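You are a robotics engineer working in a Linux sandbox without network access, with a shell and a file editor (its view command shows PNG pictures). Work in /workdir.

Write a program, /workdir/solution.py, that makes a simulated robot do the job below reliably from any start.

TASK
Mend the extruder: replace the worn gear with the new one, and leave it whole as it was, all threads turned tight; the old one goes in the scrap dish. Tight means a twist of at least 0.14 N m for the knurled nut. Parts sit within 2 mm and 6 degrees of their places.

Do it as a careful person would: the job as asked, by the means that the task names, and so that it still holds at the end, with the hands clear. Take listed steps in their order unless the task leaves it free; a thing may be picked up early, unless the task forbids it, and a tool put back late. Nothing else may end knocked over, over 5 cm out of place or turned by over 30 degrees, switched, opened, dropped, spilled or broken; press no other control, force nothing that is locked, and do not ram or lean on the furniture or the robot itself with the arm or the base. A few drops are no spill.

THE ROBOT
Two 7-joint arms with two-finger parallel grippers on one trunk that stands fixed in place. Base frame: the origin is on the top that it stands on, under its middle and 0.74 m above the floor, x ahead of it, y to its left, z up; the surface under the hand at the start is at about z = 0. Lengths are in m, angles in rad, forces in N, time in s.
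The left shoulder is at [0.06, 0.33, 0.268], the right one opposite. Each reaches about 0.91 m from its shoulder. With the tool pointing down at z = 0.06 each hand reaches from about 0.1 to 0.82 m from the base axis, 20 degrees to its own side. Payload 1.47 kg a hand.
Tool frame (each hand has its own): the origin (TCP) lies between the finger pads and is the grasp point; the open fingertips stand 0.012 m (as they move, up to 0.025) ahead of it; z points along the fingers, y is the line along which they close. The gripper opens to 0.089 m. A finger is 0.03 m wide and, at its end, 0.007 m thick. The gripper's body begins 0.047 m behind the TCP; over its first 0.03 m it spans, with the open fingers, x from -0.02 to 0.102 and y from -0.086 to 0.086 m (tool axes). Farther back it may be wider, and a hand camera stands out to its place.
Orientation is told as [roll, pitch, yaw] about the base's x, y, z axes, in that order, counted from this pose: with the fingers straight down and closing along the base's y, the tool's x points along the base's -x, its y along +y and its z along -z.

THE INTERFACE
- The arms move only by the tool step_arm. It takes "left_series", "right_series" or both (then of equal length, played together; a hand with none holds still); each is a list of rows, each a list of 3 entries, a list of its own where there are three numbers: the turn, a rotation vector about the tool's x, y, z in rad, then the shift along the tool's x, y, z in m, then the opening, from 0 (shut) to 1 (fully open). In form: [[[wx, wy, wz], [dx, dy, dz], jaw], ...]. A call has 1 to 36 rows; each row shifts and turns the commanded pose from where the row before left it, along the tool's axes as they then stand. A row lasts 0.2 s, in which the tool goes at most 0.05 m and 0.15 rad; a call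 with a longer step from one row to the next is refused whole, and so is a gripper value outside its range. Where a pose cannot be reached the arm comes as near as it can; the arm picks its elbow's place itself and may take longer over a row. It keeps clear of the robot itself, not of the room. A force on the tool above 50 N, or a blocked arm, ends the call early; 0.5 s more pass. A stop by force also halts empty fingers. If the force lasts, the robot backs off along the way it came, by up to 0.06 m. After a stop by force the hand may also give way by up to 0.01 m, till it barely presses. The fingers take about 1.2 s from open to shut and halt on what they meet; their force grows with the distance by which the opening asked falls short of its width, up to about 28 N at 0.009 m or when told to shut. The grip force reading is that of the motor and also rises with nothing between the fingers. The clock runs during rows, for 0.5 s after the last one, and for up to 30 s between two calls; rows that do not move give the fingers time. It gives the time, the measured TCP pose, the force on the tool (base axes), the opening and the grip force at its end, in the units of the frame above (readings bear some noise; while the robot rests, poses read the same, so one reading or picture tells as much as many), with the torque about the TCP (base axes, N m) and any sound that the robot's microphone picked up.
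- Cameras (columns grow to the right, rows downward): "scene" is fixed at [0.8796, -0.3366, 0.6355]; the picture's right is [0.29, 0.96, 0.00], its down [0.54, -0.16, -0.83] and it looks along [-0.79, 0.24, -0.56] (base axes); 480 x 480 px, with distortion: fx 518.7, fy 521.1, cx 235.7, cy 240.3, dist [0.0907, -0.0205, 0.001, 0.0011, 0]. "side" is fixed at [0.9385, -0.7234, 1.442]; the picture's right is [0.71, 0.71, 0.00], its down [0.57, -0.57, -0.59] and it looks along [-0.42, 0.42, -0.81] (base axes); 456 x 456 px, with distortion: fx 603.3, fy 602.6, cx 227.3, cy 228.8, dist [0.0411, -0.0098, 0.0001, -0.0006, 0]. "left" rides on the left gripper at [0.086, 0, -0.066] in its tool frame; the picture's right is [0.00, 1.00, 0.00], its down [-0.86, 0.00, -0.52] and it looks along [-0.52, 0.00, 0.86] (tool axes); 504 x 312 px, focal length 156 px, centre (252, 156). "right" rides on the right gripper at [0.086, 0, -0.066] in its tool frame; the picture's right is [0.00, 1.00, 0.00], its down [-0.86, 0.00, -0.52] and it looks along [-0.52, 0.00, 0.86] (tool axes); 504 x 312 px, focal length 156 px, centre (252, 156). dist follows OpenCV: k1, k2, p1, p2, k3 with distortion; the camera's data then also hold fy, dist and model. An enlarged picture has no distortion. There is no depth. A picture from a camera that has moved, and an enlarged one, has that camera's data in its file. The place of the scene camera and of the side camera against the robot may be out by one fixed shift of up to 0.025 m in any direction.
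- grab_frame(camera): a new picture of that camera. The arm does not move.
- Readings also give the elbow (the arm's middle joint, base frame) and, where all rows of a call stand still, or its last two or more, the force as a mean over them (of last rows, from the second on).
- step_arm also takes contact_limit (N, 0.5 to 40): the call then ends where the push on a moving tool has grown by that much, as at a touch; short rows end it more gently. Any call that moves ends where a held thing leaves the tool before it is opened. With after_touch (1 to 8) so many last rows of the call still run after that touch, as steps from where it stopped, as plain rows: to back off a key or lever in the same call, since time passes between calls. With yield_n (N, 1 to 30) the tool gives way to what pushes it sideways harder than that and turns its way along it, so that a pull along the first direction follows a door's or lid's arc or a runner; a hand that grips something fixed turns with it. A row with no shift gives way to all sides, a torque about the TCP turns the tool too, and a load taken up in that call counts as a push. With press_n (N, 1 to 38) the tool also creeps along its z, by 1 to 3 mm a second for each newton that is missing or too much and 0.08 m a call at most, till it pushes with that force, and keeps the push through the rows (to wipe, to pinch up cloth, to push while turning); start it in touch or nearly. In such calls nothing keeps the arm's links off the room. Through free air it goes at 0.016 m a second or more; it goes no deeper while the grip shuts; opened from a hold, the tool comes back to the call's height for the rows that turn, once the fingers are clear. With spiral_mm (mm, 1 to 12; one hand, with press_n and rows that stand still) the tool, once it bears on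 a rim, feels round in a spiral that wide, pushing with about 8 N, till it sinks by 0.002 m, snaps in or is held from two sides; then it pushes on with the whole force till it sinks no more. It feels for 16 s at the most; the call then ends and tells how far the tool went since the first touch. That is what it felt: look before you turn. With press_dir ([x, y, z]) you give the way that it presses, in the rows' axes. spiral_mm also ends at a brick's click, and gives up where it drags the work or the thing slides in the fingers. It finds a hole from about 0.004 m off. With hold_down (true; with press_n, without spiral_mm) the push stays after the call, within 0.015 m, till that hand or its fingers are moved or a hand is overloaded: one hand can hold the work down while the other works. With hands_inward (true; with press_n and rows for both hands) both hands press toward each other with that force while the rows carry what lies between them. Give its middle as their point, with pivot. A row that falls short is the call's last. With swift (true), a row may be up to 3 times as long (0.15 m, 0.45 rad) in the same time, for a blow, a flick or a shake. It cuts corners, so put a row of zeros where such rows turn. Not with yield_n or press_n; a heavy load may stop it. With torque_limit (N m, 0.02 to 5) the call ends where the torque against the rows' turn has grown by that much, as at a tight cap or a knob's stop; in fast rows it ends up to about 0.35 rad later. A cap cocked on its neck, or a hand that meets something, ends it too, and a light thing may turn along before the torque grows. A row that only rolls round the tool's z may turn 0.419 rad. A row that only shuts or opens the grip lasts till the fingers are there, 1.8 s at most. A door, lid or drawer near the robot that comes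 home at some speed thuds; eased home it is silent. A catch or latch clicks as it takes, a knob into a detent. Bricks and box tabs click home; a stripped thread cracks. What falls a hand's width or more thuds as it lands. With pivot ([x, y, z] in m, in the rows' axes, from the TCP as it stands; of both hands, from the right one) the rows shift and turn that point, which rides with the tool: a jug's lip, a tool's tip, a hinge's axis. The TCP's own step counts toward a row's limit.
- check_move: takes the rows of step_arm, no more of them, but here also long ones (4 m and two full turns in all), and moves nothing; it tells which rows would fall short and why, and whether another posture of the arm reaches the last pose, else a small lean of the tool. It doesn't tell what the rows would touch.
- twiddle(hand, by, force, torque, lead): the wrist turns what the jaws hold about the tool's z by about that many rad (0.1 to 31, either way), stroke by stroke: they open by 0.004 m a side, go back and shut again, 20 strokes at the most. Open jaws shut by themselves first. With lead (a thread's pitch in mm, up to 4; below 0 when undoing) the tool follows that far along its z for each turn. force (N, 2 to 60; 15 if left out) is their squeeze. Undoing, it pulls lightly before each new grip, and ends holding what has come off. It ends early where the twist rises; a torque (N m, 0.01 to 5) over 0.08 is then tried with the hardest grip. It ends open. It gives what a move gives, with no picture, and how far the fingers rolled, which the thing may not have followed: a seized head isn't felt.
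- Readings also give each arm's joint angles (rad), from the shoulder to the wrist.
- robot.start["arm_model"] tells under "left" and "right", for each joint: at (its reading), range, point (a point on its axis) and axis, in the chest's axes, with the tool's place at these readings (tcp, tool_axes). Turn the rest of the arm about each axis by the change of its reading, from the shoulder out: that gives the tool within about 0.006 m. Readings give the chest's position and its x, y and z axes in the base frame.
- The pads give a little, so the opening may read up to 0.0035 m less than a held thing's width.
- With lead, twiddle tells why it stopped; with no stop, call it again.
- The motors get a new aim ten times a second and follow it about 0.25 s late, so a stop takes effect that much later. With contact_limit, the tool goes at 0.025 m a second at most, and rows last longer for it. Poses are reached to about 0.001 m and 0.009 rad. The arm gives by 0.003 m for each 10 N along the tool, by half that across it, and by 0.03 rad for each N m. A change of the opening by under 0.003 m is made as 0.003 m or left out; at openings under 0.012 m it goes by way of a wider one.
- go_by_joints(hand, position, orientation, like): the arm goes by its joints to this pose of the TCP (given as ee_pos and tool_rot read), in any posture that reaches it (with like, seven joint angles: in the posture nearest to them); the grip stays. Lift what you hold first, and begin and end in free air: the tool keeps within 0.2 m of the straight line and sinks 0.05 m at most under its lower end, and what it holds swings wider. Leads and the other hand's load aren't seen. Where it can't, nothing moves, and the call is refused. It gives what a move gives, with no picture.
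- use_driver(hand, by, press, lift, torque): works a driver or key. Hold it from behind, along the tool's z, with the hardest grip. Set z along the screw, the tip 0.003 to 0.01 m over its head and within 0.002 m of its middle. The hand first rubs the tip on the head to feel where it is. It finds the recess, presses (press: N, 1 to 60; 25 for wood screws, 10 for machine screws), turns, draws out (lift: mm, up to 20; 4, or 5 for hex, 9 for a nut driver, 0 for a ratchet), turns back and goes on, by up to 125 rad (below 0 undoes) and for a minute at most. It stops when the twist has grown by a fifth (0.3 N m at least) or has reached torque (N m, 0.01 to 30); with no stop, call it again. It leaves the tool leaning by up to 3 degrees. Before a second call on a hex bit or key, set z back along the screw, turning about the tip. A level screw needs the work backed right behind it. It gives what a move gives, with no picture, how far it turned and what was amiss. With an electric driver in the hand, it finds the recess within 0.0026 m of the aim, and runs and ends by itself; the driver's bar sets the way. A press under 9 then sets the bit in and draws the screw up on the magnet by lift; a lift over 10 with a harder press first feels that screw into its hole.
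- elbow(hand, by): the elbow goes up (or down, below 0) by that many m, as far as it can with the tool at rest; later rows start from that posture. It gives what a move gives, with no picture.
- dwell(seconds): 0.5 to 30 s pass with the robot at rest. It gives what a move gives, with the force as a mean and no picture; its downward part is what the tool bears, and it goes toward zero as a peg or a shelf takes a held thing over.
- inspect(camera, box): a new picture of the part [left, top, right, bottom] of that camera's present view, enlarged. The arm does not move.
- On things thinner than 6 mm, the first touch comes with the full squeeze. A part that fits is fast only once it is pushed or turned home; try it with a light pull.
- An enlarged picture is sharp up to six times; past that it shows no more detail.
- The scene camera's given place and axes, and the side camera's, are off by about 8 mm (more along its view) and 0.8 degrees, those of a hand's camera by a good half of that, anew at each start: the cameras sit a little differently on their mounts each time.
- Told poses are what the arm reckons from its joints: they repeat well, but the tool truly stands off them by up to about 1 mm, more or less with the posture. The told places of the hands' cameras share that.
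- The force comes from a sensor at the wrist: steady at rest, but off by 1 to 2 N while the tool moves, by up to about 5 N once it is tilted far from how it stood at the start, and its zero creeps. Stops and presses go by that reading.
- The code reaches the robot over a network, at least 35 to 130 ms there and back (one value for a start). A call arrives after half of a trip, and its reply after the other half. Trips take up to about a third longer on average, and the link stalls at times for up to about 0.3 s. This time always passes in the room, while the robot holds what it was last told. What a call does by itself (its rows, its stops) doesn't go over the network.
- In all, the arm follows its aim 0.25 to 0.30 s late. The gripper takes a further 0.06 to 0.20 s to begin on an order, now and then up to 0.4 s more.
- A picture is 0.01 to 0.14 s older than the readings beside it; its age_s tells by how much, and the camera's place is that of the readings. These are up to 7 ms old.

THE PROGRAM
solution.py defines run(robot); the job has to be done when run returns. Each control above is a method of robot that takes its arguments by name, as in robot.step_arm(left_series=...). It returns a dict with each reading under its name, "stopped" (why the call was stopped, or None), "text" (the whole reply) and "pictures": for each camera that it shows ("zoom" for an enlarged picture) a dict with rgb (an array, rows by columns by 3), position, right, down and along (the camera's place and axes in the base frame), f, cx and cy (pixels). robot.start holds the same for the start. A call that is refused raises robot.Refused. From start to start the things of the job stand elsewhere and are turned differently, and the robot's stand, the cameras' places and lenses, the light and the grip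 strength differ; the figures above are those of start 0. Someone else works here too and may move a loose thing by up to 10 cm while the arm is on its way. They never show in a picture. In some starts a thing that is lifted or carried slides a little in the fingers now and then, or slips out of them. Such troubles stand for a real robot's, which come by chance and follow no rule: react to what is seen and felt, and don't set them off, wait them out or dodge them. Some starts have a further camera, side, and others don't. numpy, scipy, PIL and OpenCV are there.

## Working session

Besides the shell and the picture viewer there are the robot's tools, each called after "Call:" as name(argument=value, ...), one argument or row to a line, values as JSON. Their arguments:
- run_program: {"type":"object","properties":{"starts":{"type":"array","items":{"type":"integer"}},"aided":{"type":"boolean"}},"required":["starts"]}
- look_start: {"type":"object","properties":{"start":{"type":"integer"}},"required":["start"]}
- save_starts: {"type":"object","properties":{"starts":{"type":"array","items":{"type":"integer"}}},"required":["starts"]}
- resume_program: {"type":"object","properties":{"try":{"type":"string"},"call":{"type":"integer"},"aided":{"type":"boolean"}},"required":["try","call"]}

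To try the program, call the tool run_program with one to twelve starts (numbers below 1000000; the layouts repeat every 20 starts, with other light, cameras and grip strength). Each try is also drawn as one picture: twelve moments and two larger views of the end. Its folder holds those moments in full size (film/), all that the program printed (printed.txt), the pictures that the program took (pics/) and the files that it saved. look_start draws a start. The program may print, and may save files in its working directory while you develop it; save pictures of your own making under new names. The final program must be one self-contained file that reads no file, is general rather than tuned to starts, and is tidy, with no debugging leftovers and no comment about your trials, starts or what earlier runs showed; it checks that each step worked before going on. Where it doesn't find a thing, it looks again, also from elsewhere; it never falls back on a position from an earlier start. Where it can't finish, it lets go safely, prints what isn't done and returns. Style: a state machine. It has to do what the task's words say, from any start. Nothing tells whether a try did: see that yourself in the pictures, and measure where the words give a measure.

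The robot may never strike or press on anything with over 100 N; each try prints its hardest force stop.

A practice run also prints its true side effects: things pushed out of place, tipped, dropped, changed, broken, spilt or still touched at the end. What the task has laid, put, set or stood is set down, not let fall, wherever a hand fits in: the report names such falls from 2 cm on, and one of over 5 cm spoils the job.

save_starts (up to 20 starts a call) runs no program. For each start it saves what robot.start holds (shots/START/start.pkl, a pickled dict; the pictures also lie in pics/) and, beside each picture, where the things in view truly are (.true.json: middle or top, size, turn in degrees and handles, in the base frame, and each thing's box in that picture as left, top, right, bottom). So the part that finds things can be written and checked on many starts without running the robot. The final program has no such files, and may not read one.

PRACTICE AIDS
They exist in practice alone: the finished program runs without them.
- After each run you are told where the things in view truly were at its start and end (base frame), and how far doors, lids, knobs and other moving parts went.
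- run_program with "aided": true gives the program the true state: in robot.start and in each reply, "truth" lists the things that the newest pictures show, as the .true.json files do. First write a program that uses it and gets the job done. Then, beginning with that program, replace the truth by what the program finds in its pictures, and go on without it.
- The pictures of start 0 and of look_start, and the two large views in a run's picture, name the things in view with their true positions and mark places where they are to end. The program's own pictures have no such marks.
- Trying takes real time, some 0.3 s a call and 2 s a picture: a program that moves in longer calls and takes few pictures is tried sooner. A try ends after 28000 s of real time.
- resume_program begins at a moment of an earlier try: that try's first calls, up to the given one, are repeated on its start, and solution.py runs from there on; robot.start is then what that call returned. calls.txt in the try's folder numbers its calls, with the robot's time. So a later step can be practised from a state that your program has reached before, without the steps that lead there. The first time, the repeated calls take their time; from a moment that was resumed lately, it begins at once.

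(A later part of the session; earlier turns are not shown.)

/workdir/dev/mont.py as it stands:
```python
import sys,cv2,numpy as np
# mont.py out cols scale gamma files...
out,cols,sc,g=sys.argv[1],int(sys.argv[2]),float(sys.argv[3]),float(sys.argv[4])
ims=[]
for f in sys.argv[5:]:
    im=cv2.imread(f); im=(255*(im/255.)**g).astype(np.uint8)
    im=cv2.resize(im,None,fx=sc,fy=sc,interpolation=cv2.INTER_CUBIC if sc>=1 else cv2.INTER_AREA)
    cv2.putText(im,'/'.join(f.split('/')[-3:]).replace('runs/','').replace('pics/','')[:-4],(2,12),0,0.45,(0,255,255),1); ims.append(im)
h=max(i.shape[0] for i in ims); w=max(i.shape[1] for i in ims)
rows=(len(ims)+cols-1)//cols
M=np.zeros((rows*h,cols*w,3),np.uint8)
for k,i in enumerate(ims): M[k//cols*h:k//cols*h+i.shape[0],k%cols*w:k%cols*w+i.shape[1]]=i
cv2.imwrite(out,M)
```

Call:
run_program(
  starts=[0,6,11],
  aided=true,
)

```text
start 0: the program ran to its end; ended at 72 s after 130 calls; force stops 0; side effects: none; picture: runs/009_start0/film.png
truly, at the start (base frame, m): extruder middle [0.271, -0.154, 0.045], turned 110.0 degrees; new gear middle [0.434, 0.093, 0.015], turned 76.0 degrees; extruder cover middle [0.269, -0.15, 0.08], turned 110.0 degrees; knurled nut middle [0.282, -0.185, 0.09], turned 110.0 degrees; knurled nut middle [0.257, -0.115, 0.09], turned 110.0 degrees; worn gear middle [0.267, -0.145, 0.067], turned 110.0 degrees; scrap dish top [0.332, 0.079, 0.01], turned 135.0 degrees; parts board middle [0.409, 0.098, 0.009], turned 87.0 degrees; scrap dish middle [0.332, 0.079, 0.017], turned -45.0 degrees
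truly, at the end (base frame, m): extruder middle [0.271, -0.154, 0.045], turned 110.0 degrees; new gear middle [0.434, 0.093, 0.015], turned 76.0 degrees; extruder cover middle [0.269, -0.15, 0.08], turned 110.0 degrees; knurled nut middle [0.282, -0.185, 0.09], turned 110.0 degrees; knurled nut middle [0.257, -0.115, 0.09], turned 110.0 degrees; worn gear middle [0.267, -0.145, 0.067], turned 110.0 degrees; scrap dish top [0.332, 0.079, 0.01], turned 135.0 degrees; scrap dish middle [0.332, 0.079, 0.017], turned -45.0 degrees; parts board middle [0.409, 0.098, 0.009], turned 87.0 degrees
0 t 3.7 p [ 0.2689 -0.1505  0.1494] rpy [ 0.     0.    -0.358] F [0.1 0.1 0. ] T [-0.01  0.01  0.01] w 0.0887 gf 0.0 q [ 0.778  0.284  0.414  1.944 -0.14   0.942 -2.241] stop None
1 t 6.3 p [ 0.2695 -0.1493  0.1506] rpy [-0.002  0.002  0.739] F [0.1 0.3 0.3] T [-0.04  0.01  0.01] w 0.0887 gf 0.0 q [ 0.881  0.267  0.298  1.95  -0.096  0.937 -1.176] stop None
2 t 9.0 p [ 0.2688 -0.1504  0.1495] rpy [0.001 0.    1.939] F [-0.3  0.9 -0.1] T [-0.14 -0.06  0.01] w 0.0887 gf 0.0 q [ 0.993  0.265  0.18   1.946 -0.056  0.935 -0.002] stop None
3 t 11.8 p [ 0.2688 -0.1505  0.1507] rpy [-0.002  0.002  3.136] F [ 0.  -0.2  0. ] T [ 0.03 -0.01  0.01] w 0.0887 gf 0.0 q [ 1.169  0.26  -0.009  1.943  0.     0.939  1.157] stop None
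4 t 14.7 p [ 0.2682 -0.1503  0.1497] rpy [-0.002  0.    -1.942] F [-0.1  0.   0.6] T [ 0.   -0.02  0.  ] w 0.0887 gf 0.0 q [ 1.274  0.262 -0.12   1.946  0.04   0.935  2.332] stop None
5 t 18.3 p [ 0.2691 -0.1495  0.1496] rpy [0.002 0.354 3.14 ] F [0.2 0.4 0. ] T [-0.06  0.02 -0.02] w 0.0887 gf 0.0 q [ 1.299  0.204 -0.03   2.073 -0.464  0.81   1.581] stop None
6 t 22.0 p [ 0.2695 -0.1497  0.1501] rpy [ 0.002 -0.354  1.944] F [-0.3  0.1  0.4] T [-0.03 -0.04  0.  ] w 0.0887 gf 0.1 q [ 1.068  0.548  0.124  1.489 -0.066  1.464  0.009] stop None
7 t 26.2 p [ 0.2703 -0.1496  0.1502] rpy [-0.002  0.351  0.435] F [-0.1  0.   0.3] T [ 0.02 -0.03  0.02] w 0.0887 gf 0.0 q [ 0.653  0.311  0.41   1.934  0.278  0.972 -1.822] stop None
8 t 28.3 p [ 0.2686 -0.1499  0.1498] rpy [ 0.004 -0.299  0.44 ] F [-0.3  0.   0. ] T [ 0.   -0.05 -0.01] w 0.0887 gf 0.2 q [ 0.995  0.307  0.304  1.904 -0.45   1.044 -1.164] stop None
9 t 30.9 p [ 0.269  -0.1496  0.1997] rpy [-0.004  0.     1.241] F [0.2 0.  0.1] T [-0.02  0.   -0.01] w 0.0887 gf 0.1 q [ 0.909  0.206  0.272  1.878 -0.066  1.063 -0.695] stop None
10 t 32.3 p [ 0.2683 -0.1508  0.1355] rpy [-0.002 -0.002  1.239] F [ 0.1 -0.1  0.3] T [0.01 0.   0.01] w 0.0887 gf 0.0 q [ 0.97   0.286  0.208  1.962 -0.077  0.901 -0.686] stop None

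start 6: the program ran to its end; ended at 62 s after 130 calls; force stops 0; side effects: none; picture: runs/009_start6/film.png
truly, at the start (base frame, m): extruder middle [0.267, -0.045, 0.045], turned -179.0 degrees; new gear middle [0.353, 0.145, 0.01], turned 147.0 degrees; extruder cover middle [0.263, -0.045, 0.08], turned -179.0 degrees; knurled nut middle [0.3, -0.045, 0.09], turned -179.0 degrees; knurled nut middle [0.226, -0.046, 0.09], turned -179.0 degrees; worn gear middle [0.257, -0.046, 0.067], turned -179.0 degrees; scrap dish top [0.168, 0.084, 0.009], turned 33.0 degrees; parts board middle [0.246, 0.15, 0.009], turned 93.0 degrees; scrap dish middle [0.168, 0.083, 0.016], turned -147.0 degrees
truly, at the end (base frame, m): extruder middle [0.267, -0.045, 0.045], turned -179.0 degrees; new gear middle [0.353, 0.145, 0.01], turned 147.0 degrees; extruder cover middle [0.263, -0.045, 0.08], turned -179.0 degrees; knurled nut middle [0.3, -0.045, 0.09], turned -179.0 degrees; knurled nut middle [0.226, -0.046, 0.09], turned -179.0 degrees; worn gear middle [0.257, -0.046, 0.067], turned -179.0 degrees; scrap dish top [0.168, 0.084, 0.009], turned 33.0 degrees; scrap dish middle [0.168, 0.083, 0.016], turned -147.0 degrees; parts board middle [0.246, 0.15, 0.009], turned 93.0 degrees
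0 t 4.6 p [ 0.2622 -0.0452  0.1491] rpy [-0.     0.002 -0.271] F [-0.2 -0.1  0.1] T [ 0.02 -0.02 -0.02] w 0.0888 gf 0.1 q [ 1.23  -0.038 -0.154  2.327 -0.005  0.855 -2.332] stop None
1 t 6.9 p [ 0.2634 -0.0449  0.1499] rpy [-0.002  0.     0.822] F [-0.1 -0.1  0. ] T [ 0.02 -0.01 -0.01] w 0.0888 gf 0.0 q [ 1.176 -0.04  -0.101  2.327 -0.005  0.853 -1.241] stop None
2 t 9.4 p [ 0.2639 -0.0445  0.1503] rpy [-0.002 -0.002  2.03 ] F [ 0.  -0.1  0.1] T [ 0.02  0.   -0.01] w 0.0888 gf 0.1 q [ 1.119 -0.038 -0.045  2.323 -0.003  0.859 -0.037] stop None
3 t 12.0 p [ 0.263  -0.0459  0.1503] rpy [ 0.002  0.    -3.059] F [ 0.1 -0.1  0.2] T [ 0.02  0.02 -0.01] w 0.0888 gf 0.1 q [ 1.066 -0.038  0.009  2.325  0.002  0.853  1.157] stop None
4 t 14.5 p [ 0.2628 -0.0442  0.1501] rpy [-0.003 -0.003 -1.859] F [-0.1 -0.1  0. ] T [ 0.02 -0.01  0.  ] w 0.0888 gf 0.0 q [ 1.011 -0.042  0.061  2.328  0.01   0.855  2.347] stop None
5 t 17.6 p [ 0.2627 -0.0451  0.15  ] rpy [-0.005  0.351 -3.063] F [ 0.  -0.1  0.1] T [0.02 0.01 0.  ] w 0.0888 gf 0.1 q [ 1.054 -0.087  0.152  2.419 -0.476  0.768  1.625] stop None
6 t 21.1 p [ 0.263  -0.0454  0.1502] rpy [ 0.003 -0.344  2.025] F [ 0.  -0.2  0.1] T [ 0.03 -0.01 -0.01] w 0.0888 gf 0.1 q [ 1.115  0.216 -0.038  1.97  -0.002  1.299 -0.038] stop None
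7 t 25.1 p [ 0.2635 -0.0458  0.1505] rpy [0.    0.345 0.525] F [ 0.1 -0.4  0.1] T [ 0.06  0.01 -0.02] w 0.0888 gf 0.0 q [ 1.038 -0.003 -0.115  2.297  0.431  0.937 -1.965] stop None
8 t 26.8 p [ 0.2629 -0.0446  0.1503] rpy [-0.003 -0.295  0.531] F [-0.1 -0.1  0.1] T [0.03 0.   0.  ] w 0.0888 gf 0.0 q [ 1.141 -0.007  0.061  2.293 -0.365  0.934 -1.176] stop None
9 t 29.1 p [ 0.2623 -0.0445  0.1993] rpy [-0.004 -0.005  1.325] F [ 0.  -0.2 -0.1] T [ 0.03  0.01 -0.01] w 0.0888 gf 0.1 q [ 1.058 -0.112  0.019  2.25  -0.003  1.004 -0.738] stop None
10 t 30.2 p [ 0.263  -0.0462  0.1349] rpy [ 0.004 -0.002  1.321] F [-0.2 -0.3 -0.1] T [ 0.04 -0.01 -0.01] w 0.0888 gf 0.1 q [ 1.047 -0.007  0.026  2.337  0.003  0.815 -0.749] stop None

start 11: the program ran to its end; ended at 67 s after 130 calls; force stops 0; side effects: none; picture: runs/009_start11/film.png
truly, at the start (base frame, m): extruder middle [0.34, -0.141, 0.045], turned 8.0 degrees; new gear middle [0.351, 0.049, 0.015], turned -104.0 degrees; extruder cover middle [0.344, -0.14, 0.08], turned 8.0 degrees; knurled nut middle [0.307, -0.145, 0.09], turned 8.0 degrees; knurled nut middle [0.381, -0.135, 0.09], turned 8.0 degrees; worn gear middle [0.35, -0.139, 0.067], turned 8.0 degrees; scrap dish top [0.244, 0.023, 0.01], turned -96.0 degrees; scrap dish middle [0.244, 0.023, 0.017], turned 84.0 degrees; parts board middle [0.309, 0.009, 0.009], turned 71.0 degrees
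truly, at the end (base frame, m): extruder middle [0.34, -0.141, 0.045], turned 8.0 degrees; new gear middle [0.351, 0.049, 0.015], turned -104.0 degrees; extruder cover middle [0.344, -0.14, 0.08], turned 8.0 degrees; knurled nut middle [0.307, -0.145, 0.09], turned 8.0 degrees; knurled nut middle [0.381, -0.135, 0.09], turned 8.0 degrees; worn gear middle [0.35, -0.139, 0.067], turned 8.0 degrees; scrap dish top [0.244, 0.023, 0.01], turned -96.0 degrees; parts board middle [0.309, 0.009, 0.009], turned 71.0 degrees; scrap dish middle [0.244, 0.023, 0.017], turned 84.0 degrees
0 t 3.7 p [ 0.3444 -0.1397  0.1497] rpy [-0.002  0.002 -0.225] F [-0.1  0.1  0.1] T [-0.02 -0.01 -0.01] w 0.0889 gf 0.0 q [ 0.843  0.347  0.204  1.833 -0.082  0.972 -2.285] stop None
1 t 6.2 p [ 0.3437 -0.1401  0.1496] rpy [ 0.002 -0.007  0.878] F [ 0.1  0.2 -0.3] T [-0.02  0.   -0.01] w 0.0889 gf 0.1 q [ 0.958  0.342  0.08   1.831 -0.04   0.974 -1.208] stop None
2 t 8.8 p [ 0.3438 -0.1398  0.1495] rpy [0.    0.007 2.07 ] F [-0.2  0.1  0.1] T [-0.01 -0.04 -0.02] w 0.0889 gf 0.1 q [ 1.126  0.335 -0.11   1.843  0.045  0.958 -0.075] stop None
3 t 11.5 p [ 0.3442 -0.1398  0.1503] rpy [ 0.002 -0.002 -3.016] F [-0.1  0.   0.1] T [ 0.   -0.03 -0.02] w 0.0889 gf 0.1 q [ 1.285  0.351 -0.29   1.834  0.122  0.972  1.068] stop None
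4 t 14.3 p [ 0.3438 -0.1403  0.1507] rpy [-0.004  0.    -1.81 ] F [-0.3  0.1  0.5] T [-0.01 -0.05 -0.03] w 0.0889 gf 0.0 q [ 1.412  0.37  -0.433  1.826  0.187  0.988  2.232] stop None
5 t 17.5 p [ 0.3433 -0.14    0.1492] rpy [ 0.002  0.354 -3.011] F [-0.1 -0.1  0.3] T [ 0.01  0.   -0.03] w 0.0889 gf 0.0 q [ 1.491  0.298 -0.382  1.977 -0.318  0.799  1.473] stop None
6 t 21.2 p [ 0.3445 -0.1403  0.1512] rpy [ 0.    -0.351  2.075] F [ 0.  -0.2 -0.3] T [ 0.05  0.   -0.01] w 0.0889 gf 0.0 q [ 1.084  0.644 -0.073  1.33   0.028  1.52  -0.056] stop None
7 t 25.4 p [ 0.345  -0.1402  0.1488] rpy [0.003 0.354 0.574] F [-0.1  0.   0. ] T [ 0.02 -0.02 -0.01] w 0.0889 gf 0.1 q [ 0.712  0.379  0.211  1.815  0.326  1.014 -1.84 ] stop None
8 t 27.3 p [ 0.3439 -0.1404  0.1499] rpy [ 0.002 -0.304  0.572] F [-0.6 -0.6  0.1] T [ 0.09 -0.08 -0.02] w 0.0889 gf 0.1 q [ 1.107  0.374  0.037  1.796 -0.363  1.049 -1.236] stop None
9 t 29.7 p [ 0.3439 -0.1397  0.1997] rpy [-0.    -0.003  1.373] F [-0.2 -0.5  0. ] T [ 0.08 -0.04 -0.01] w 0.0889 gf 0.1 q [ 1.023  0.288  0.005  1.758 -0.005  1.1   -0.737] stop None
10 t 31.0 p [ 0.3441 -0.1408  0.136 ] rpy [0.    0.003 1.372] F [-0.2 -0.2  0.6] T [ 0.03 -0.04 -0.01] w 0.0889 gf 0.2 q [ 1.011  0.358  0.017  1.85  -0.003  0.932 -0.74 ] stop None
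```

```bash
cd /workdir; ls runs; python3 dev/mont.py dev/m.png 4 0.95 0.8 runs/009_*/v0[0-7].png runs/010_*/v0[0-7].png runs/011_*/v0[0-7].png
```

```text
002_start0
003_start0
004_start0
005_start0
006_start0
007_start0
008_start0
009_start0
009_start11
009_start6[ WARN:0@0.188] global loadsave.cpp:275 findDecoder imread_('runs/010_*/v0[0-7].png'): can't open/read file: check file path/integrity
Traceback (most recent call last):
  File "/workdir/dev/mont.py", line 6, in <module>
    im=cv2.imread(f); im=(255*(im/255.)**g).astype(np.uint8)
                               ~~^~~~~
TypeError: unsupported operand type(s) for /: 'NoneType' and 'float'
```

View /workdir/dev/m.png

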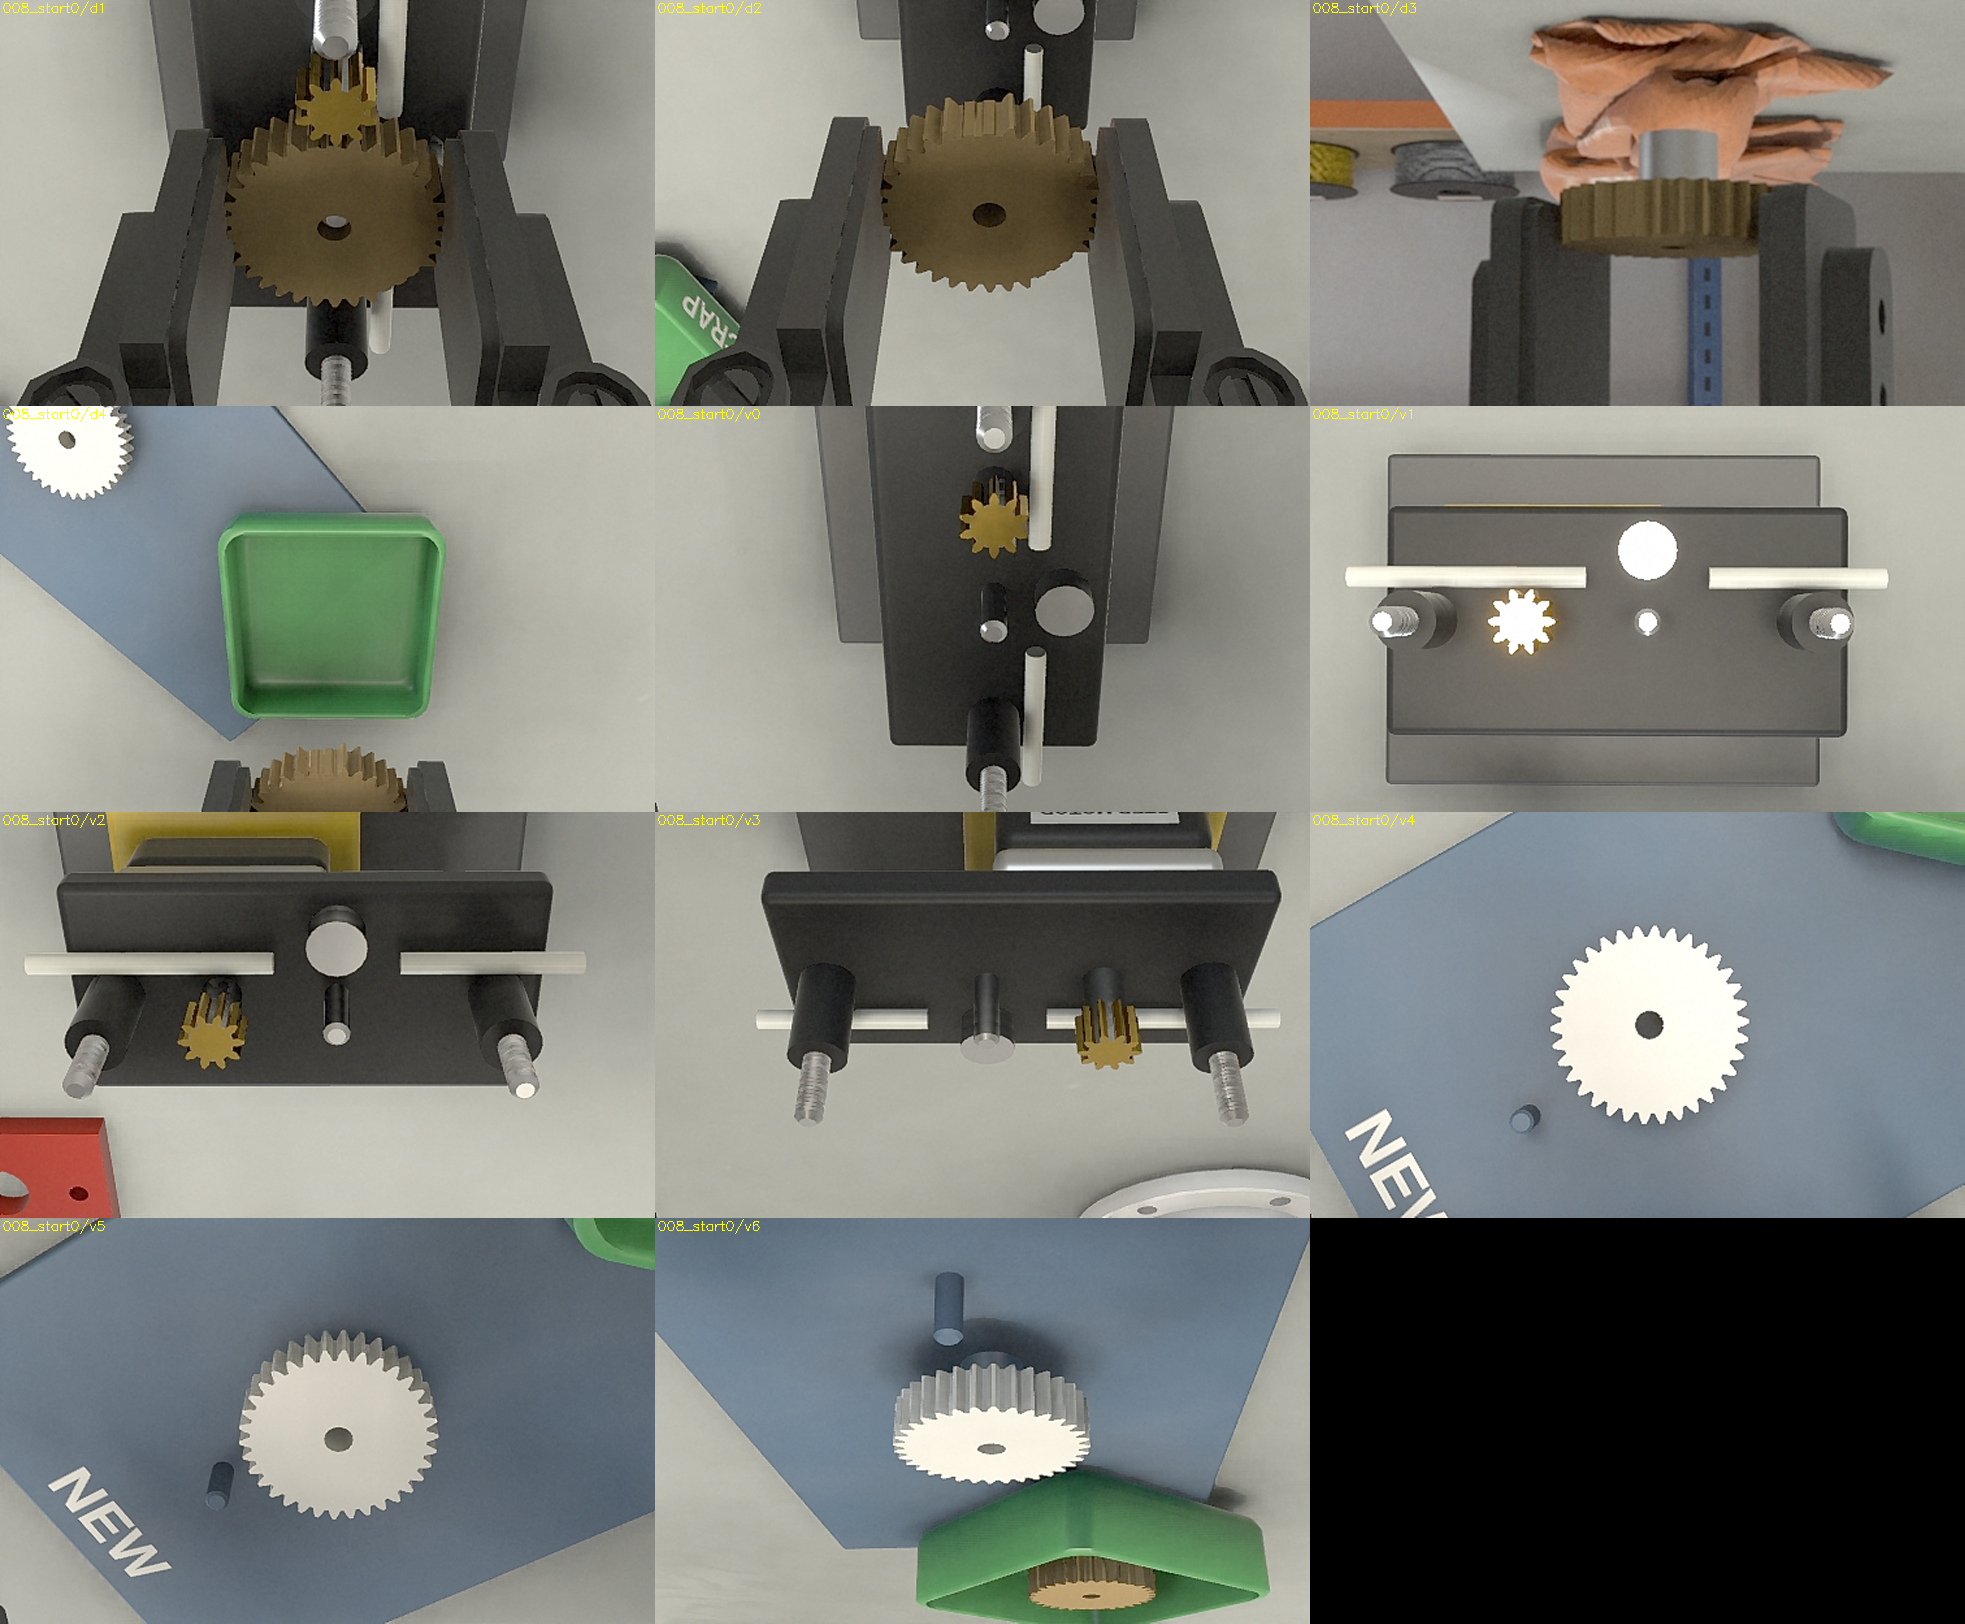

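```bash
cd /workdir; cat > dev/vis.py <<'EOF'
import numpy as np, cv2, pickle
from scipy.spatial.transform import Rotation as Rot
from scipy.optimize import least_squares
from scipy import ndimage as ndi
def rotvec(v): return cv2.Rodrigues(np.asarray(v,float))[0]
def rz(a): return rotvec([0,0,a])
class View:
    def __init__(s,pic,fix=np.zeros(6)):
        s.rgb=pic['rgb'].astype(np.float32); s.f=pic['f']; s.c=np.array([pic['cx'],pic['cy']])-0.5
        U,_,V=np.linalg.svd(np.stack([pic['right'],pic['down'],pic['along']],1)); s.A0=U@V; s.p0=np.array(pic['position'],float)
        s.set(fix)
    def set(s,fix):
        s.A=s.A0@rotvec(fix[:3]); s.p=s.p0+s.A0@fix[3:6]
    def project(s,P):
        q=(np.atleast_2d(P)-s.p)@s.A
        return s.c+s.f*q[:,:2]/q[:,2:]
    def onto(s,uv,z):
        d=np.c_[(np.atleast_2d(uv)-s.c)/s.f,np.ones(len(np.atleast_2d(uv)))]@s.A.T
        return s.p+d*((z-s.p[2])/d[:,2])[:,None]
    def ortho(s,c,yaw,hx,hy,res):
        x=np.arange(-hx,hx+res/2,res); y=np.arange(-hy,hy+res/2,res); X,Y=np.meshgrid(x,y)
        P=np.stack([X.ravel(),Y.ravel(),0*X.ravel()],1)@rz(yaw).T+c
        uv=s.project(P).astype(np.float32)
        return cv2.remap(s.rgb,uv[:,0].reshape(X.shape),uv[:,1].reshape(X.shape),cv2.INTER_CUBIC)
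def circle(x,y,z,r,n,inward=False):
    a=np.arange(n)*2*np.pi/n; N=np.stack([np.cos(a),np.sin(a),0*a],1)
    return np.array([x,y,z])+r*N,(-N if inward else N)
def rect(x,y,z,hx,hy,step,skip=0.002):
    P=[];N=[]
    for sg in (1,-1):
        for t in np.arange(-hx+skip,hx-skip+1e-9,step): P.append([x+t,y+sg*hy,z]); N.append([0,sg,0])
        for t in np.arange(-hy+skip,hy-skip+1e-9,step): P.append([x+sg*hx,y+t,z]); N.append([sg,0,0])
    return np.array(P),np.array(N,float)
def join(*L): return np.vstack([l[0] for l in L]),np.vstack([l[1] for l in L])
def find_edges(view,img,P,N,Z,reach,sign):
    uv=view.project(P); t=view.project(P+1e-4*np.cross(Z,N))-uv
    n=np.stack([t[:,1],-t[:,0]],1); n/=np.linalg.norm(n,axis=1)[:,None]+1e-12
    n*=np.sign(((view.project(P+1e-4*N)-uv)*n).sum(1))[:,None]
    s=np.arange(-reach-1.5,reach+1.6,0.5)
    q=(uv[:,None]+s[None,:,None]*n[:,None]).astype(np.float32)
    prof=cv2.remap(img,q[...,0],q[...,1],cv2.INTER_CUBIC)
    d=ndi.gaussian_filter1d(prof,1.2,axis=1,order=1,mode='nearest')[:,2:-2]*2; s=s[2:-2]
    d=np.linalg.norm(d,axis=2) if d.ndim==3 else (sign*d if sign else abs(d))
    k=d[:,1:-1].argmax(1)+1; i=np.arange(len(P))
    a,b,c=d[i,k-1],d[i,k],d[i,k+1]
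    off=s[k]+0.25*(a-c)/np.minimum(a-2*b+c,-1e-6)
    H,W=img.shape[:2]
    ok=(b>=a)&(b>=c)&(uv>reach+2).all(1)&(uv<np.array([W,H])-reach-3).all(1)
    return uv+off[:,None]*n,n,b*ok
def draw(view,sets,sc=2):
    im=cv2.resize(np.clip(255*(view.rgb/255)**0.7,0,255).astype(np.uint8)[:,:,::-1],None,fx=sc,fy=sc,interpolation=cv2.INTER_CUBIC)
    for uv,col in sets:
        for u in uv:
            if np.isfinite(u).all() and abs(u).max()<5000: cv2.circle(im,tuple(np.round(((u+0.5)*sc-0.5)*16).astype(int)),16,col,-1,cv2.LINE_AA,4)
    return im
EOF
cat > dev/t2.py <<'EOF'
import sys,glob,json; sys.path.insert(0,'dev')
from vis import *
np.set_printoptions(precision=2,suppress=True,linewidth=200)
def redness(v): return (v.rgb[...,0]-v.rgb[...,1])/(v.rgb[...,0]+v.rgb[...,1]+30)
def cover_model(cam,g=(0.046,0.023,0.013,0.009,0.008)):
    P,N=rect(0,0,0,g[0],g[1],0.002)
    P[((cam-P)*N).sum(1)>0,2]=-g[4]
    return P,N
def fit_one(v,c,yaw):
    img=redness(v); R=rz(yaw); t=np.array(c,float)
    for reach in (25,12,6,3,2):
        P,N=cover_model(R.T@(v.p-t)); q,n,w=find_edges(v,img,P@R.T+t,N@R.T,R[:,2],reach,-1); ok=w>0.03
        def res(x):
            return ((v.project(P[ok]@(R@rotvec(x[:3])).T+t+x[3:])-q[ok])*n[ok]).sum(1)
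        def res2(x): return np.r_[res(x),x[:2]*(300 if reach>5 else 0)]
        x=least_squares(res2,np.zeros(6),loss='cauchy',f_scale=max(0.3,reach/6),x_scale=[1,1,1,.1,.1,.1]).x
        e=res(x); R=R@rotvec(x[:3]); t=t+x[3:]
    return R,t,np.median(abs(e)),ok.sum()
if __name__=='__main__':
  for run in sys.argv[1:]:
    T=json.load(open(run+'/T.json'))['extruder cover'][0]; c=np.array(T['centre'])+[0,0,0.004]; yaw=np.radians(T['yaw'])
    ref=None
    for f in sorted(glob.glob(run+'/s*.pkl')):
        z=pickle.load(open(f,'rb')); v=View(z)
        R,t,e,n=fit_one(v,c,yaw)
        # true camera pose in cover frame
        pc=R.T@(v.p-t); Ac=R.T@v.A
        pt,Rt=z['tool']
        # TCP as the picture tells it, via the nominal mount
        if ref is None: M=(v.A.T@(pt-v.p)); R1,t1=R,t
        seen=R1@(pc+Ac@M)+t1; cam=v.p+v.A@M
        if ref is None: ref=(seen,cam,pt)
        print(f[-7:-4],'seen',(seen-ref[0])*1e3,'cam',(cam-ref[1])*1e3,'tool',(pt-ref[2])*1e3,round(e,2),n)
EOF
python3 dev/t2.py runs/009_start6
```

```text
s00 seen [0. 0. 0.] cam [0. 0. 0.] tool [0. 0. 0.] 0.11 108
s01 seen [ 0.06  0.07 -0.02] cam [-0.01 -0.09 -0.09] tool [0.1 0.  0. ] 0.11 107
s02 seen [ 0.04  0.02 -0.  ] cam [ 0.   -0.09 -0.09] tool [0.1 0.  0. ] 0.13 108
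s03 seen [ 0.03  0.01 -0.05] cam [-0.   -0.09 -0.09] tool [0.1 0.  0. ] 0.12 110
s04 seen [ 0.08 -1.05 -0.07] cam [-0.03 -1.17  0.03] tool [ 0.3 -1.  -0.1] 0.14 108
s05 seen [ 0.15 -1.02 -0.06] cam [-0.04 -1.17  0.02] tool [ 0.3 -0.9 -0.1] 0.13 110
s06 seen [ 0.03 -1.11 -0.1 ] cam [-0.04 -1.17  0.02] tool [ 0.3 -0.9 -0.1] 0.11 110
s07 seen [ 0.03 -1.01 -0.12] cam [-0.03 -1.17  0.02] tool [ 0.3 -0.9 -0.1] 0.12 110
s08 seen [ 0.05  0.02 -0.09] cam [-0.3  -0.17  0.13] tool [0.3 0.1 0. ] 0.12 109
s09 seen [ 0.05 -0.1  -0.02] cam [-0.3  -0.27  0.14] tool [0.3 0.  0. ] 0.13 109
s10 seen [-0.12 -0.15 -0.1 ] cam [-0.3  -0.27  0.14] tool [0.3 0.  0. ] 0.13 109
s11 seen [ 0.01 -0.04 -0.07] cam [-0.3  -0.27  0.14] tool [0.3 0.  0.1] 0.13 111
s12 seen [-0.06 -0.09 -0.1 ] cam [-0.31 -0.27  0.14] tool [0.3 0.  0. ] 0.12 110
s13 seen [ 0.11 -0.07 -0.02] cam [-0.3  -0.27  0.14] tool [0.2 0.  0. ] 0.13 110
s14 seen [-0.05 -0.05 -0.08] cam [-0.3  -0.27  0.14] tool [0.3 0.  0. ] 0.12 107
s15 seen [-0.08 -0.   -1.3 ] cam [-0.14 -0.07 -1.17] tool [ 0.   0.1 -1.2] 0.12 107
s16 seen [-0.09 -0.15 -1.13] cam [-0.04 -0.09 -1.  ] tool [ 0.1  0.  -1.1] 0.12 110
s17 seen [ 0.   -0.06 -1.11] cam [-0.03 -0.09 -1.  ] tool [ 0.1  0.  -1.1] 0.11 107
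s18 seen [-0.04 -0.15 -1.12] cam [-0.03 -0.09 -1.  ] tool [ 0.1  0.  -1.1] 0.13 108
s19 seen [-0.01 -0.1  -1.09] cam [-0.03 -0.09 -1.  ] tool [ 0.1  0.  -1.1] 0.12 111
s20 seen [-0.06 -0.11 -1.11] cam [-0.04 -0.09 -1.  ] tool [ 0.1  0.  -1.1] 0.13 108
s21 seen [ 0.06 -0.13 -0.05] cam [-0.01 -0.11 -0.02] tool [0.1 0.  0. ] 0.1 108
s22 seen [ 0.04 -0.05 -0.17] cam [-0.03  0.01 -0.2 ] tool [ 0.   0.1 -0.1] 0.1 108
s23 seen [ 0.06 -0.03 -0.12] cam [-0.03  0.   -0.2 ] tool [ 0.   0.1 -0.1] 0.13 107
s24 seen [ 0.2   0.49 -0.36] cam [-0.05  0.6  -0.12] tool [ 0.2  0.7 -0.4] 0.12 111
s25 seen [0.25 0.33 0.32] cam [-0.12  0.48  0.27] tool [0.2 0.4 0.5] 0.13 109
s26 seen [ 0.35 -0.05  0.7 ] cam [-0.11  0.11  0.71] tool [0.4 0.1 0.9] 0.13 109
s27 seen [ 0.05  0.33 -0.32] cam [-0.23  0.4  -0.31] tool [-0.1  0.2 -0.3] 0.09 106
s28 seen [0.27 0.21 0.48] cam [0.25 0.32 0.71] tool [0.2 0.3 0.4] 0.15 111
s29 seen [ 0.29  0.1  -0.21] cam [-0.04  0.09 -0.32] tool [ 0.2  0.3 -0.1] 0.12 107
s30 seen [-0.06  0.24  0.18] cam [-0.46  0.32  0.01] tool [-0.2  0.3  0.3] 0.11 110
s31 seen [ 0.08 -0.08 -0.23] cam [-0.26  0.11 -0.31] tool [ 0.1  0.1 -0.1] 0.11 110
```

```bash
cd /workdir; cat > dev/t3.py <<'EOF'
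import sys,glob,json; sys.path.insert(0,'dev')
from t2 import *
MR=np.array([[0,1,0],[-.8555,0,-.5178],[-.5178,0,.8555]]).T; MP=np.array([0.0863,0,-0.0655])
for run in sys.argv[1:]:
    T=json.load(open(run+'/T.json'))['extruder cover'][0]; c=np.array(T['centre'])+[0,0,0.004]; yaw=np.radians(T['yaw'])
    D=[]
    for f in sorted(glob.glob(run+'/v*.pkl')):
        z=pickle.load(open(f,'rb')); v=View(z)
        R,t,e,n=fit_one(v,c,yaw)
        D.append((v.A.T@R,v.A.T@(t-v.p),v.A,v.p,z['tool'][1]@MR,z['tool'][0]+z['tool'][1]@MP,e,n))
    print(run,np.array([d[6] for d in D]),[d[7] for d in D])
    for k,name in ((2,'cam'),(4,'tool')):
        def res(x):
            o=[]
            for d in D:
                A=d[k]@rotvec(x[:3]); p=d[k+1]+d[k]@x[3:6]
                o.append(np.r_[(A@d[1]+p-c-x[6:9])*1e3,Rot.from_matrix(A@d[0]@(rotvec(x[9:12])@rz(yaw)).T).as_rotvec()*100])
            return np.array(o)
        x=least_squares(lambda x:res(x).ravel(),np.zeros(12)).x
        print(name,'fix',x[:6]*1e3,'cover',x[6:]*1e3,'rms',res(x).std(0))
        if run==sys.argv[1]: print(res(x).T)
EOF
python3 dev/t3.py runs/009_start6 runs/009_start0 runs/009_start11
```

```text
runs/009_start6 [0.1  0.08 0.15 0.17 0.07  nan 0.19 0.12 0.13 0.13 0.1 ] [np.int64(107), np.int64(107), np.int64(112), np.int64(116), np.int64(108), np.int64(0), np.int64(98), np.int64(107), np.int64(114), np.int64(110), np.int64(108)]
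cam fix [ 113.9   -18.84   23.52  -28.15  352.18 -414.98] cover [ 74.41   5.83 527.2  -37.18  13.68 -18.6 ] rms [148.32  60.01  17.46   6.23   9.33   0.59]
[[ -16.49   -3.77  -74.85 -148.58 -125.48  394.37    7.58  153.32 -133.35  -29.46  -23.3 ]
 [ -57.9    23.47   68.02   23.14  -59.77   -4.11  -94.95   85.86  -78.02   42.71   51.56]
 [   3.1    -1.56    5.57    4.43    5.48   24.02   -1.08  -51.18    0.01    6.45    4.76]
 [   6.46   -2.84   -5.3     4.5    13.46    5.91   -5.33   -2.73   -2.37   -5.11   -6.67]
 [  11.47    8.37   -6.07  -16.78   -4.45  -13.03   -4.05   11.97    9.11    1.53    1.94]
 [  -0.68    0.33    0.15    0.2    -0.55   -0.82    1.26    0.63   -0.17   -0.4     0.05]]
tool fix [ 115.42  -19.63   24.46  -28.28  353.21 -416.11] cover [ 74.96   5.59 528.81 -37.15  13.27 -19.04] rms [148.18  60.    17.47   6.27   9.36   0.55]
[[ -16.18   -3.88  -75.   -147.88 -125.9   394.05    7.27  153.28 -132.9   -29.8   -23.06]
 [ -58.25   23.99   68.08   23.64  -59.53   -4.83  -95.32   85.78  -77.42   43.19   50.69]
 [   2.87   -1.72    5.47    4.64    5.52   24.2    -1.35  -51.06   -0.2     6.42    5.21]
 [   6.59   -2.96   -5.29    4.51   13.56    5.95   -5.36   -2.76   -2.45   -5.17   -6.62]
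 [  11.6     8.38   -6.14  -16.75   -4.49  -13.05   -4.07   11.96    9.19    1.47    1.91]
 [  -0.73    0.35    0.3     0.26   -0.42   -0.96    1.08    0.47   -0.13   -0.19   -0.03]]
runs/009_start0 [0.08 0.12 0.3  0.13 0.06 0.1  0.17 0.09 0.13 0.09 0.07] [np.int64(107), np.int64(110), np.int64(124), np.int64(113), np.int64(108), np.int64(110), np.int64(127), np.int64(110), np.int64(97), np.int64(112), np.int64(111)]
cam fix [-18.29  -0.73 -16.19  -1.22  -8.16  -9.42] cover [ 0.31 -0.88 -4.33  1.64  8.62  9.42] rms [1.96 1.21 3.15 1.99 4.52 0.3 ]
tool fix [-17.46   1.   -19.41  -1.68  -8.14  -9.94] cover [ 0.76 -1.02 -3.84  0.16  9.43 14.85] rms [2.08 1.3  3.17 1.98 4.51 0.25]
runs/009_start11 [0.14 0.2  0.11 0.2  0.09  nan 0.31 0.14 0.25 0.13 0.13] [np.int64(116), np.int64(111), np.int64(108), np.int64(117), np.int64(111), np.int64(0), np.int64(90), np.int64(113), np.int64(122), np.int64(112), np.int64(107)]
cam fix [ 133.57  -62.62  118.88  -40.86  480.4  -576.04] cover [ 108.25   11.62  721.01  -55.47   -0.8  -143.75] rms [210.8   87.83  30.68   8.92  10.99   2.  ]
tool fix [ 134.87  -63.91  120.07  -40.69  482.73 -578.95] cover [ 107.25   11.29  725.    -56.02   -1.41 -145.67] rms [210.58  87.9   30.61   8.97  11.01   2.04]
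numpy/_core/fromnumeric.py:3860: RuntimeWarning: Mean of empty slice.
  return _methods._mean(a, axis=axis, dtype=dtype,
numpy/_core/_methods.py:144: RuntimeWarning: invalid value encountered in scalar divide
  ret = ret.dtype.type(ret / rcount)
```

```bash
cd /workdir; cat > dev/vis.py <<'EOF'
import numpy as np, cv2, pickle
from scipy.spatial.transform import Rotation as Rot
from scipy.optimize import least_squares
from scipy import ndimage as ndi
UP=np.array([0.,0.,1.])
def rotvec(v): return cv2.Rodrigues(np.asarray(v,float))[0]
def rz(a): return rotvec([0,0,a])
def unit(v): return v/(np.linalg.norm(v,axis=-1,keepdims=True)+1e-12)
class View:
    def __init__(s,pic,fix=np.zeros(6)):
        s.rgb=pic['rgb'].astype(np.float32); s.f=pic['f']; s.c=np.array([pic['cx'],pic['cy']])-0.5
        U,_,V=np.linalg.svd(np.stack([pic['right'],pic['down'],pic['along']],1)); s.A0=U@V; s.p0=np.array(pic['position'],float)
        s.set(fix); s.cache={}
    def set(s,fix):
        s.A=s.A0@rotvec(fix[:3]); s.p=s.p0+s.A0@fix[3:6]
    def project(s,P):
        q=(np.asarray(P)-s.p)@s.A
        return s.c+s.f*q[...,:2]/np.maximum(q[...,2:],1e-3)
    def onto(s,uv,z):
        d=np.c_[(np.atleast_2d(uv)-s.c)/s.f,np.ones(len(np.atleast_2d(uv)))]@s.A.T
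        return s.p+d*((z-s.p[2])/d[:,2])[:,None]
    def ortho(s,c,yaw,hx,hy,res):
        x=np.arange(-hx,hx+res/2,res); y=np.arange(-hy,hy+res/2,res); X,Y=np.meshgrid(x,y)
        P=np.stack([X,Y,0*X],-1)@rz(yaw).T+c
        uv=s.project(P).astype(np.float32)
        return cv2.remap(s.rgb,uv[...,0],uv[...,1],cv2.INTER_CUBIC)
    def channel(s,name):
        if name not in s.cache:
            r,g,b=np.moveaxis(s.rgb,2,0)
            s.cache[name]={'red':lambda:((r-g)/(r+g+30))[...,None],'any':lambda:np.sqrt(s.rgb+10)/12}[name]()
        return s.cache[name]
    def flow(s,name,blur):
        key=(name,round(blur,1))
        if key not in s.cache:
            img=s.channel(name)
            gx=ndi.gaussian_filter(img,(blur,blur,0),order=(0,1,0)); gy=ndi.gaussian_filter(img,(blur,blur,0),order=(1,0,0))
            xx,yy,xy=(gx*gx).sum(2),(gy*gy).sum(2),(gx*gy).sum(2)
            s.cache[key]=np.dstack([xx-yy,2*xy])/(xx+yy+(0.03/blur)**2)[...,None]
        return s.cache[key]
    def normals(s,P,N,Z):
        uv=s.project(P); t=s.project(P+1e-4*np.cross(Z,N))-uv
        n=unit(np.stack([t[...,1],-t[...,0]],-1))
        return uv,n*np.sign(((s.project(P+1e-4*N)-uv)*n).sum(-1))[...,None]
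def circle(x,y,z,r,n,inward=False):
    a=np.arange(n)*2*np.pi/n; N=np.stack([np.cos(a),np.sin(a),0*a],1)
    return np.array([x,y,z])+r*N,(-N if inward else N)
def rect(x,y,z,hx,hy,step,skip=0.002):
    P=[];N=[]
    for sg in (1,-1):
        for t in np.arange(-hx+skip,hx-skip+1e-9,step): P.append([x+t,y+sg*hy,z]); N.append([0,sg,0])
        for t in np.arange(-hy+skip,hy-skip+1e-9,step): P.append([x+sg*hx,y+t,z]); N.append([sg,0,0])
    return np.array(P),np.array(N,float)
def join(*L): return np.vstack([l[0] for l in L]),np.vstack([l[1] for l in L])
def sample(img,uv):
    uv=uv.astype(np.float32); return cv2.remap(img,uv[...,0],uv[...,1],cv2.INTER_LINEAR)
def search(view,shape,chan,R,t,span,step,turns=(0,),heights=(0,)):
    px=view.f*step/np.linalg.norm(t-view.p); flow=view.flow(chan,max(0.8,0.6*px))
    g=np.arange(-span,span+step/2,step); grid=np.stack(np.meshgrid(g,g,[0]),-1).reshape(-1,3)
    best=(-1,R,t)
    for a in turns:
        Ra=R@rz(a); P,N=shape(Ra.T@(view.p-t)); P=P@Ra.T+t
        _,n=view.normals(P,N@Ra.T,Ra[:,2]); w=np.stack([n[:,0]**2-n[:,1]**2,2*n[:,0]*n[:,1]],1)
        for h in heights:
            d=grid+(view.p-t)/(view.p-t)[2]*h
            sc=(sample(flow,view.project(P+d[:,None]))*w).sum(2).mean(1); k=sc.argmax()
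            if sc[k]>best[0]: best=(sc[k],Ra,t+d[k])
    return best
def find_edges(view,chan,P,N,Z,reach):
    img=view.channel(chan); uv,n=view.normals(P,N,Z)
    s=np.arange(-reach-2.5,reach+2.6,0.5)
    q=(uv[:,None]+s[None,:,None]*n[:,None]).astype(np.float32)
    prof=cv2.remap(img,q[...,0],q[...,1],cv2.INTER_CUBIC).reshape(len(P),len(s),-1)
    d=ndi.gaussian_filter1d(prof,1.2,axis=1,order=1,mode='nearest')[:,4:-4]*2; s=s[4:-4]
    d=-d[...,0] if chan=='red' else np.linalg.norm(d,axis=2)
    peak=(d[:,1:-1]>=d[:,:-2])&(d[:,1:-1]>=d[:,2:])
    k=(d[:,1:-1]*peak*np.exp(-0.5*(s[1:-1]/reach)**2)).argmax(1)+1; i=np.arange(len(P))
    a,b,c=d[i,k-1],d[i,k],d[i,k+1]
    off=s[k]+0.25*(a-c)/np.minimum(a-2*b+c,-1e-6)
    H,W=img.shape[:2]
    ok=peak[i,k-1]&(uv>reach+2).all(1)&(uv<np.array([W,H])-reach-3).all(1)&(b>(0.03 if chan=='red' else 0.012))
    return uv+off[:,None]*n,n,ok
def refine(views,shape,chan,R,t,free,reaches=(4,2.5,1.5)):
    free=np.array(free,bool)
    def full(x):
        y=np.zeros(6); y[free]=x; return y
    for reach in reaches:
        E=[];total=0
        for v in views:
            P,N=shape(R.T@(v.p-t)); q,n,ok=find_edges(v,chan,P@R.T+t,N@R.T,R[:,2],reach); E.append((v,P[ok],q[ok],n[ok])); total+=len(P)
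        def res(x):
            y=full(x); Rx=rotvec(y[3:])@R
            return np.concatenate([((v.project(P@Rx.T+t+y[:3])-q)*n).sum(1) for v,P,q,n in E]+[x*3])
        x=least_squares(res,np.zeros(free.sum()),loss='cauchy',f_scale=reach/4,x_scale=np.array([1e-3]*3+[.02]*3)[free],max_nfev=30).x
        e=res(x)[:-len(x)]; y=full(x); R=rotvec(y[3:])@R; t=t+y[:3]
    return (abs(e)<0.8).sum()/total,R,t,E
def draw(view,sets,sc=2):
    im=cv2.resize(np.clip(255*(view.rgb/255)**0.7,0,255).astype(np.uint8)[:,:,::-1],None,fx=sc,fy=sc,interpolation=cv2.INTER_CUBIC)
    for uv,col in sets:
        for u in uv:
            if np.isfinite(u).all() and abs(u).max()<5000: cv2.circle(im,tuple(np.round(((u+0.5)*sc-0.5)*16).astype(int)),16,col,-1,cv2.LINE_AA,4)
    return im
def cover_shape(cam):
    P,N=rect(0,0,0,0.046,0.023,0.002)
    P[((cam-P)*N).sum(1)>0,2]=-0.008
    return P,N
def calibrate(views,R,t):
    E=[]
    for v in views:
        sc,Rv,tv=search(v,cover_shape,'red',R,t,0.016,0.001,turns=(-.04,0,.04),heights=np.arange(-.012,.013,.004))
        q,Rv,tv,e=refine([v],cover_shape,'red',Rv,tv,[1,1,1,0,0,1],(5,))
        q,Rv,tv,e=refine([v],cover_shape,'red',Rv,tv,[1]*6,(3,2))
        _,P,u,n=e[0]; ok=abs(((v.project(P@Rv.T+tv)-u)*n).sum(1))<0.8
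        E.append((v,P[ok],u[ok],n[ok],q,v.A.T@Rv,v.A.T@(tv-v.p)))
    def res(x):
        o=[]
        for v,P,u,n,*_ in E:
            v.set(x); o.append(((v.project(P@(rotvec(x[9:])@R).T+t+x[6:9])-u)*n).sum(1))
        return np.concatenate(o)
    x=least_squares(res,np.zeros(12),x_scale=[.01]*3+[.001]*6+[.01]*3).x; e=res(x)
    return x[:6],rotvec(x[9:])@R,t+x[6:9],e.std(),E
EOF
cat > dev/t3.py <<'EOF'
import sys,glob,json,time; sys.path.insert(0,'dev')
from vis import *
np.set_printoptions(precision=2,suppress=True,linewidth=200)
MR=np.array([[0,1,0],[-.8555,0,-.5178],[-.5178,0,.8555]]).T; MP=np.array([0.0863,0,-0.0655])
for run in sys.argv[1:]:
    T=json.load(open(run+'/T.json'))['extruder cover'][0]; c=np.array(T['centre'])+[0,0,0.004]; yaw=np.radians(T['yaw'])
    for mode in ('cam','tool'):
        V=[]
        for f in sorted(glob.glob(run+'/v*.pkl')):
            z=pickle.load(open(f,'rb'))
            if mode=='tool':
                p,R=z['tool']; z['position']=p+R@MP; z['right'],z['down'],z['along']=(R@MR).T
            V.append(View(z))
        t0=time.time(); fix,R,t,e,E=calibrate(V,rz(yaw),c)
        print(run,mode,'fix',fix*1e3,'t',(t-c)*1e3,'tilt',R[:2,2]*1e3,'rms',round(e,2),round(time.time()-t0,1))
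        if mode=='cam': print(np.array([x[4] for x in E]))
        D=np.array([(x[0].A@x[6]+x[0].p-t)*1e3 for x in E]); print(D.T if mode=='cam' else '',D.std(0))
EOF
python3 dev/t3.py runs/009_start6 runs/009_start0 runs/009_start11
```

```text
runs/009_start6 cam fix [-9.22  3.61 -5.13  2.58 -0.55  4.79] t [-0.7  -0.52 -0.83] tilt [13.03 -3.07] rms 2.05 1.8
[0.8  0.76 0.78 0.72 0.78 0.85 0.68 0.78 0.83 0.76 0.74]
[[ 1.02  0.46  0.07  0.04 -0.59 -0.56  0.39 -0.39  3.24 -0.58 -0.7 ]
 [-0.71  2.83 -0.97 -0.23  1.17  0.06 -0.54 -0.32  1.69 -1.07 -0.92]
 [-0.83 -4.11  0.94  0.97  0.82  2.32  0.09  1.84 -3.17  1.16  0.63]] [1.09 1.21 1.92]
runs/009_start6 tool fix [-4.57  4.81 -5.64  2.22  0.34  3.75] t [ 0.09 -0.43  0.04] tilt [15.21 -2.94] rms 2.2 1.8
 [1.22 1.33 2.31]
runs/009_start0 cam fix [ 20.74  -2.67   3.11  -0.59   1.45 -11.42] t [-0.31 -0.33  0.25] tilt [-1.88  0.15] rms 1.2 1.9
[0.72 0.79 0.89 0.78 0.78 0.79 0.91 0.77 0.67 0.78 0.75]
[[-0.38 -0.57  0.14  0.6   0.73  0.32  0.29 -0.46 -0.81  1.16 -0.4 ]
 [-1.03 -0.43 -0.54  0.25 -1.06  0.34 -0.52 -0.3  -0.45  1.9   1.5 ]
 [ 0.83  0.75  1.05  0.92 -0.27  1.05  0.61  0.86  0.78 -6.44 -0.2 ]] [0.6  0.92 2.08]
runs/009_start0 tool fix [ 20.66   0.57  -7.22  -1.16   0.68 -10.89] t [ 0.19 -0.23 -0.51] tilt [5.92 6.68] rms 1.3 1.7
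 [0.73 0.97 2.62]
runs/009_start11 cam fix [  2.6   10.3  -11.31  -1.06   0.63  -6.48] t [ 1.06  0.02 -1.55] tilt [ 6.56 -6.08] rms 1.52 1.6
[0.85 0.74 0.78 0.77 0.79 0.8  0.64 0.76 0.75 0.75 0.77]
[[ 2.22  1.01 -0.13  0.12 -0.45 -0.51  0.15 -0.69  1.23 -0.44  0.02]
 [-0.69 -0.59 -0.65  0.24  0.66 -0.07 -0.14  0.03  2.27 -0.79 -0.71]
 [-2.09 -0.05  0.74  0.35  0.3   1.95  0.24  1.18 -4.04  1.12  0.54]] [0.86 0.85 1.6 ]
runs/009_start11 tool fix [  1.03  10.21 -13.16  -1.02   0.92  -7.53] t [ 0.43 -0.13 -0.06] tilt [ 4.18 -8.74] rms 1.48 1.5
 [0.81 0.84 1.67]
```

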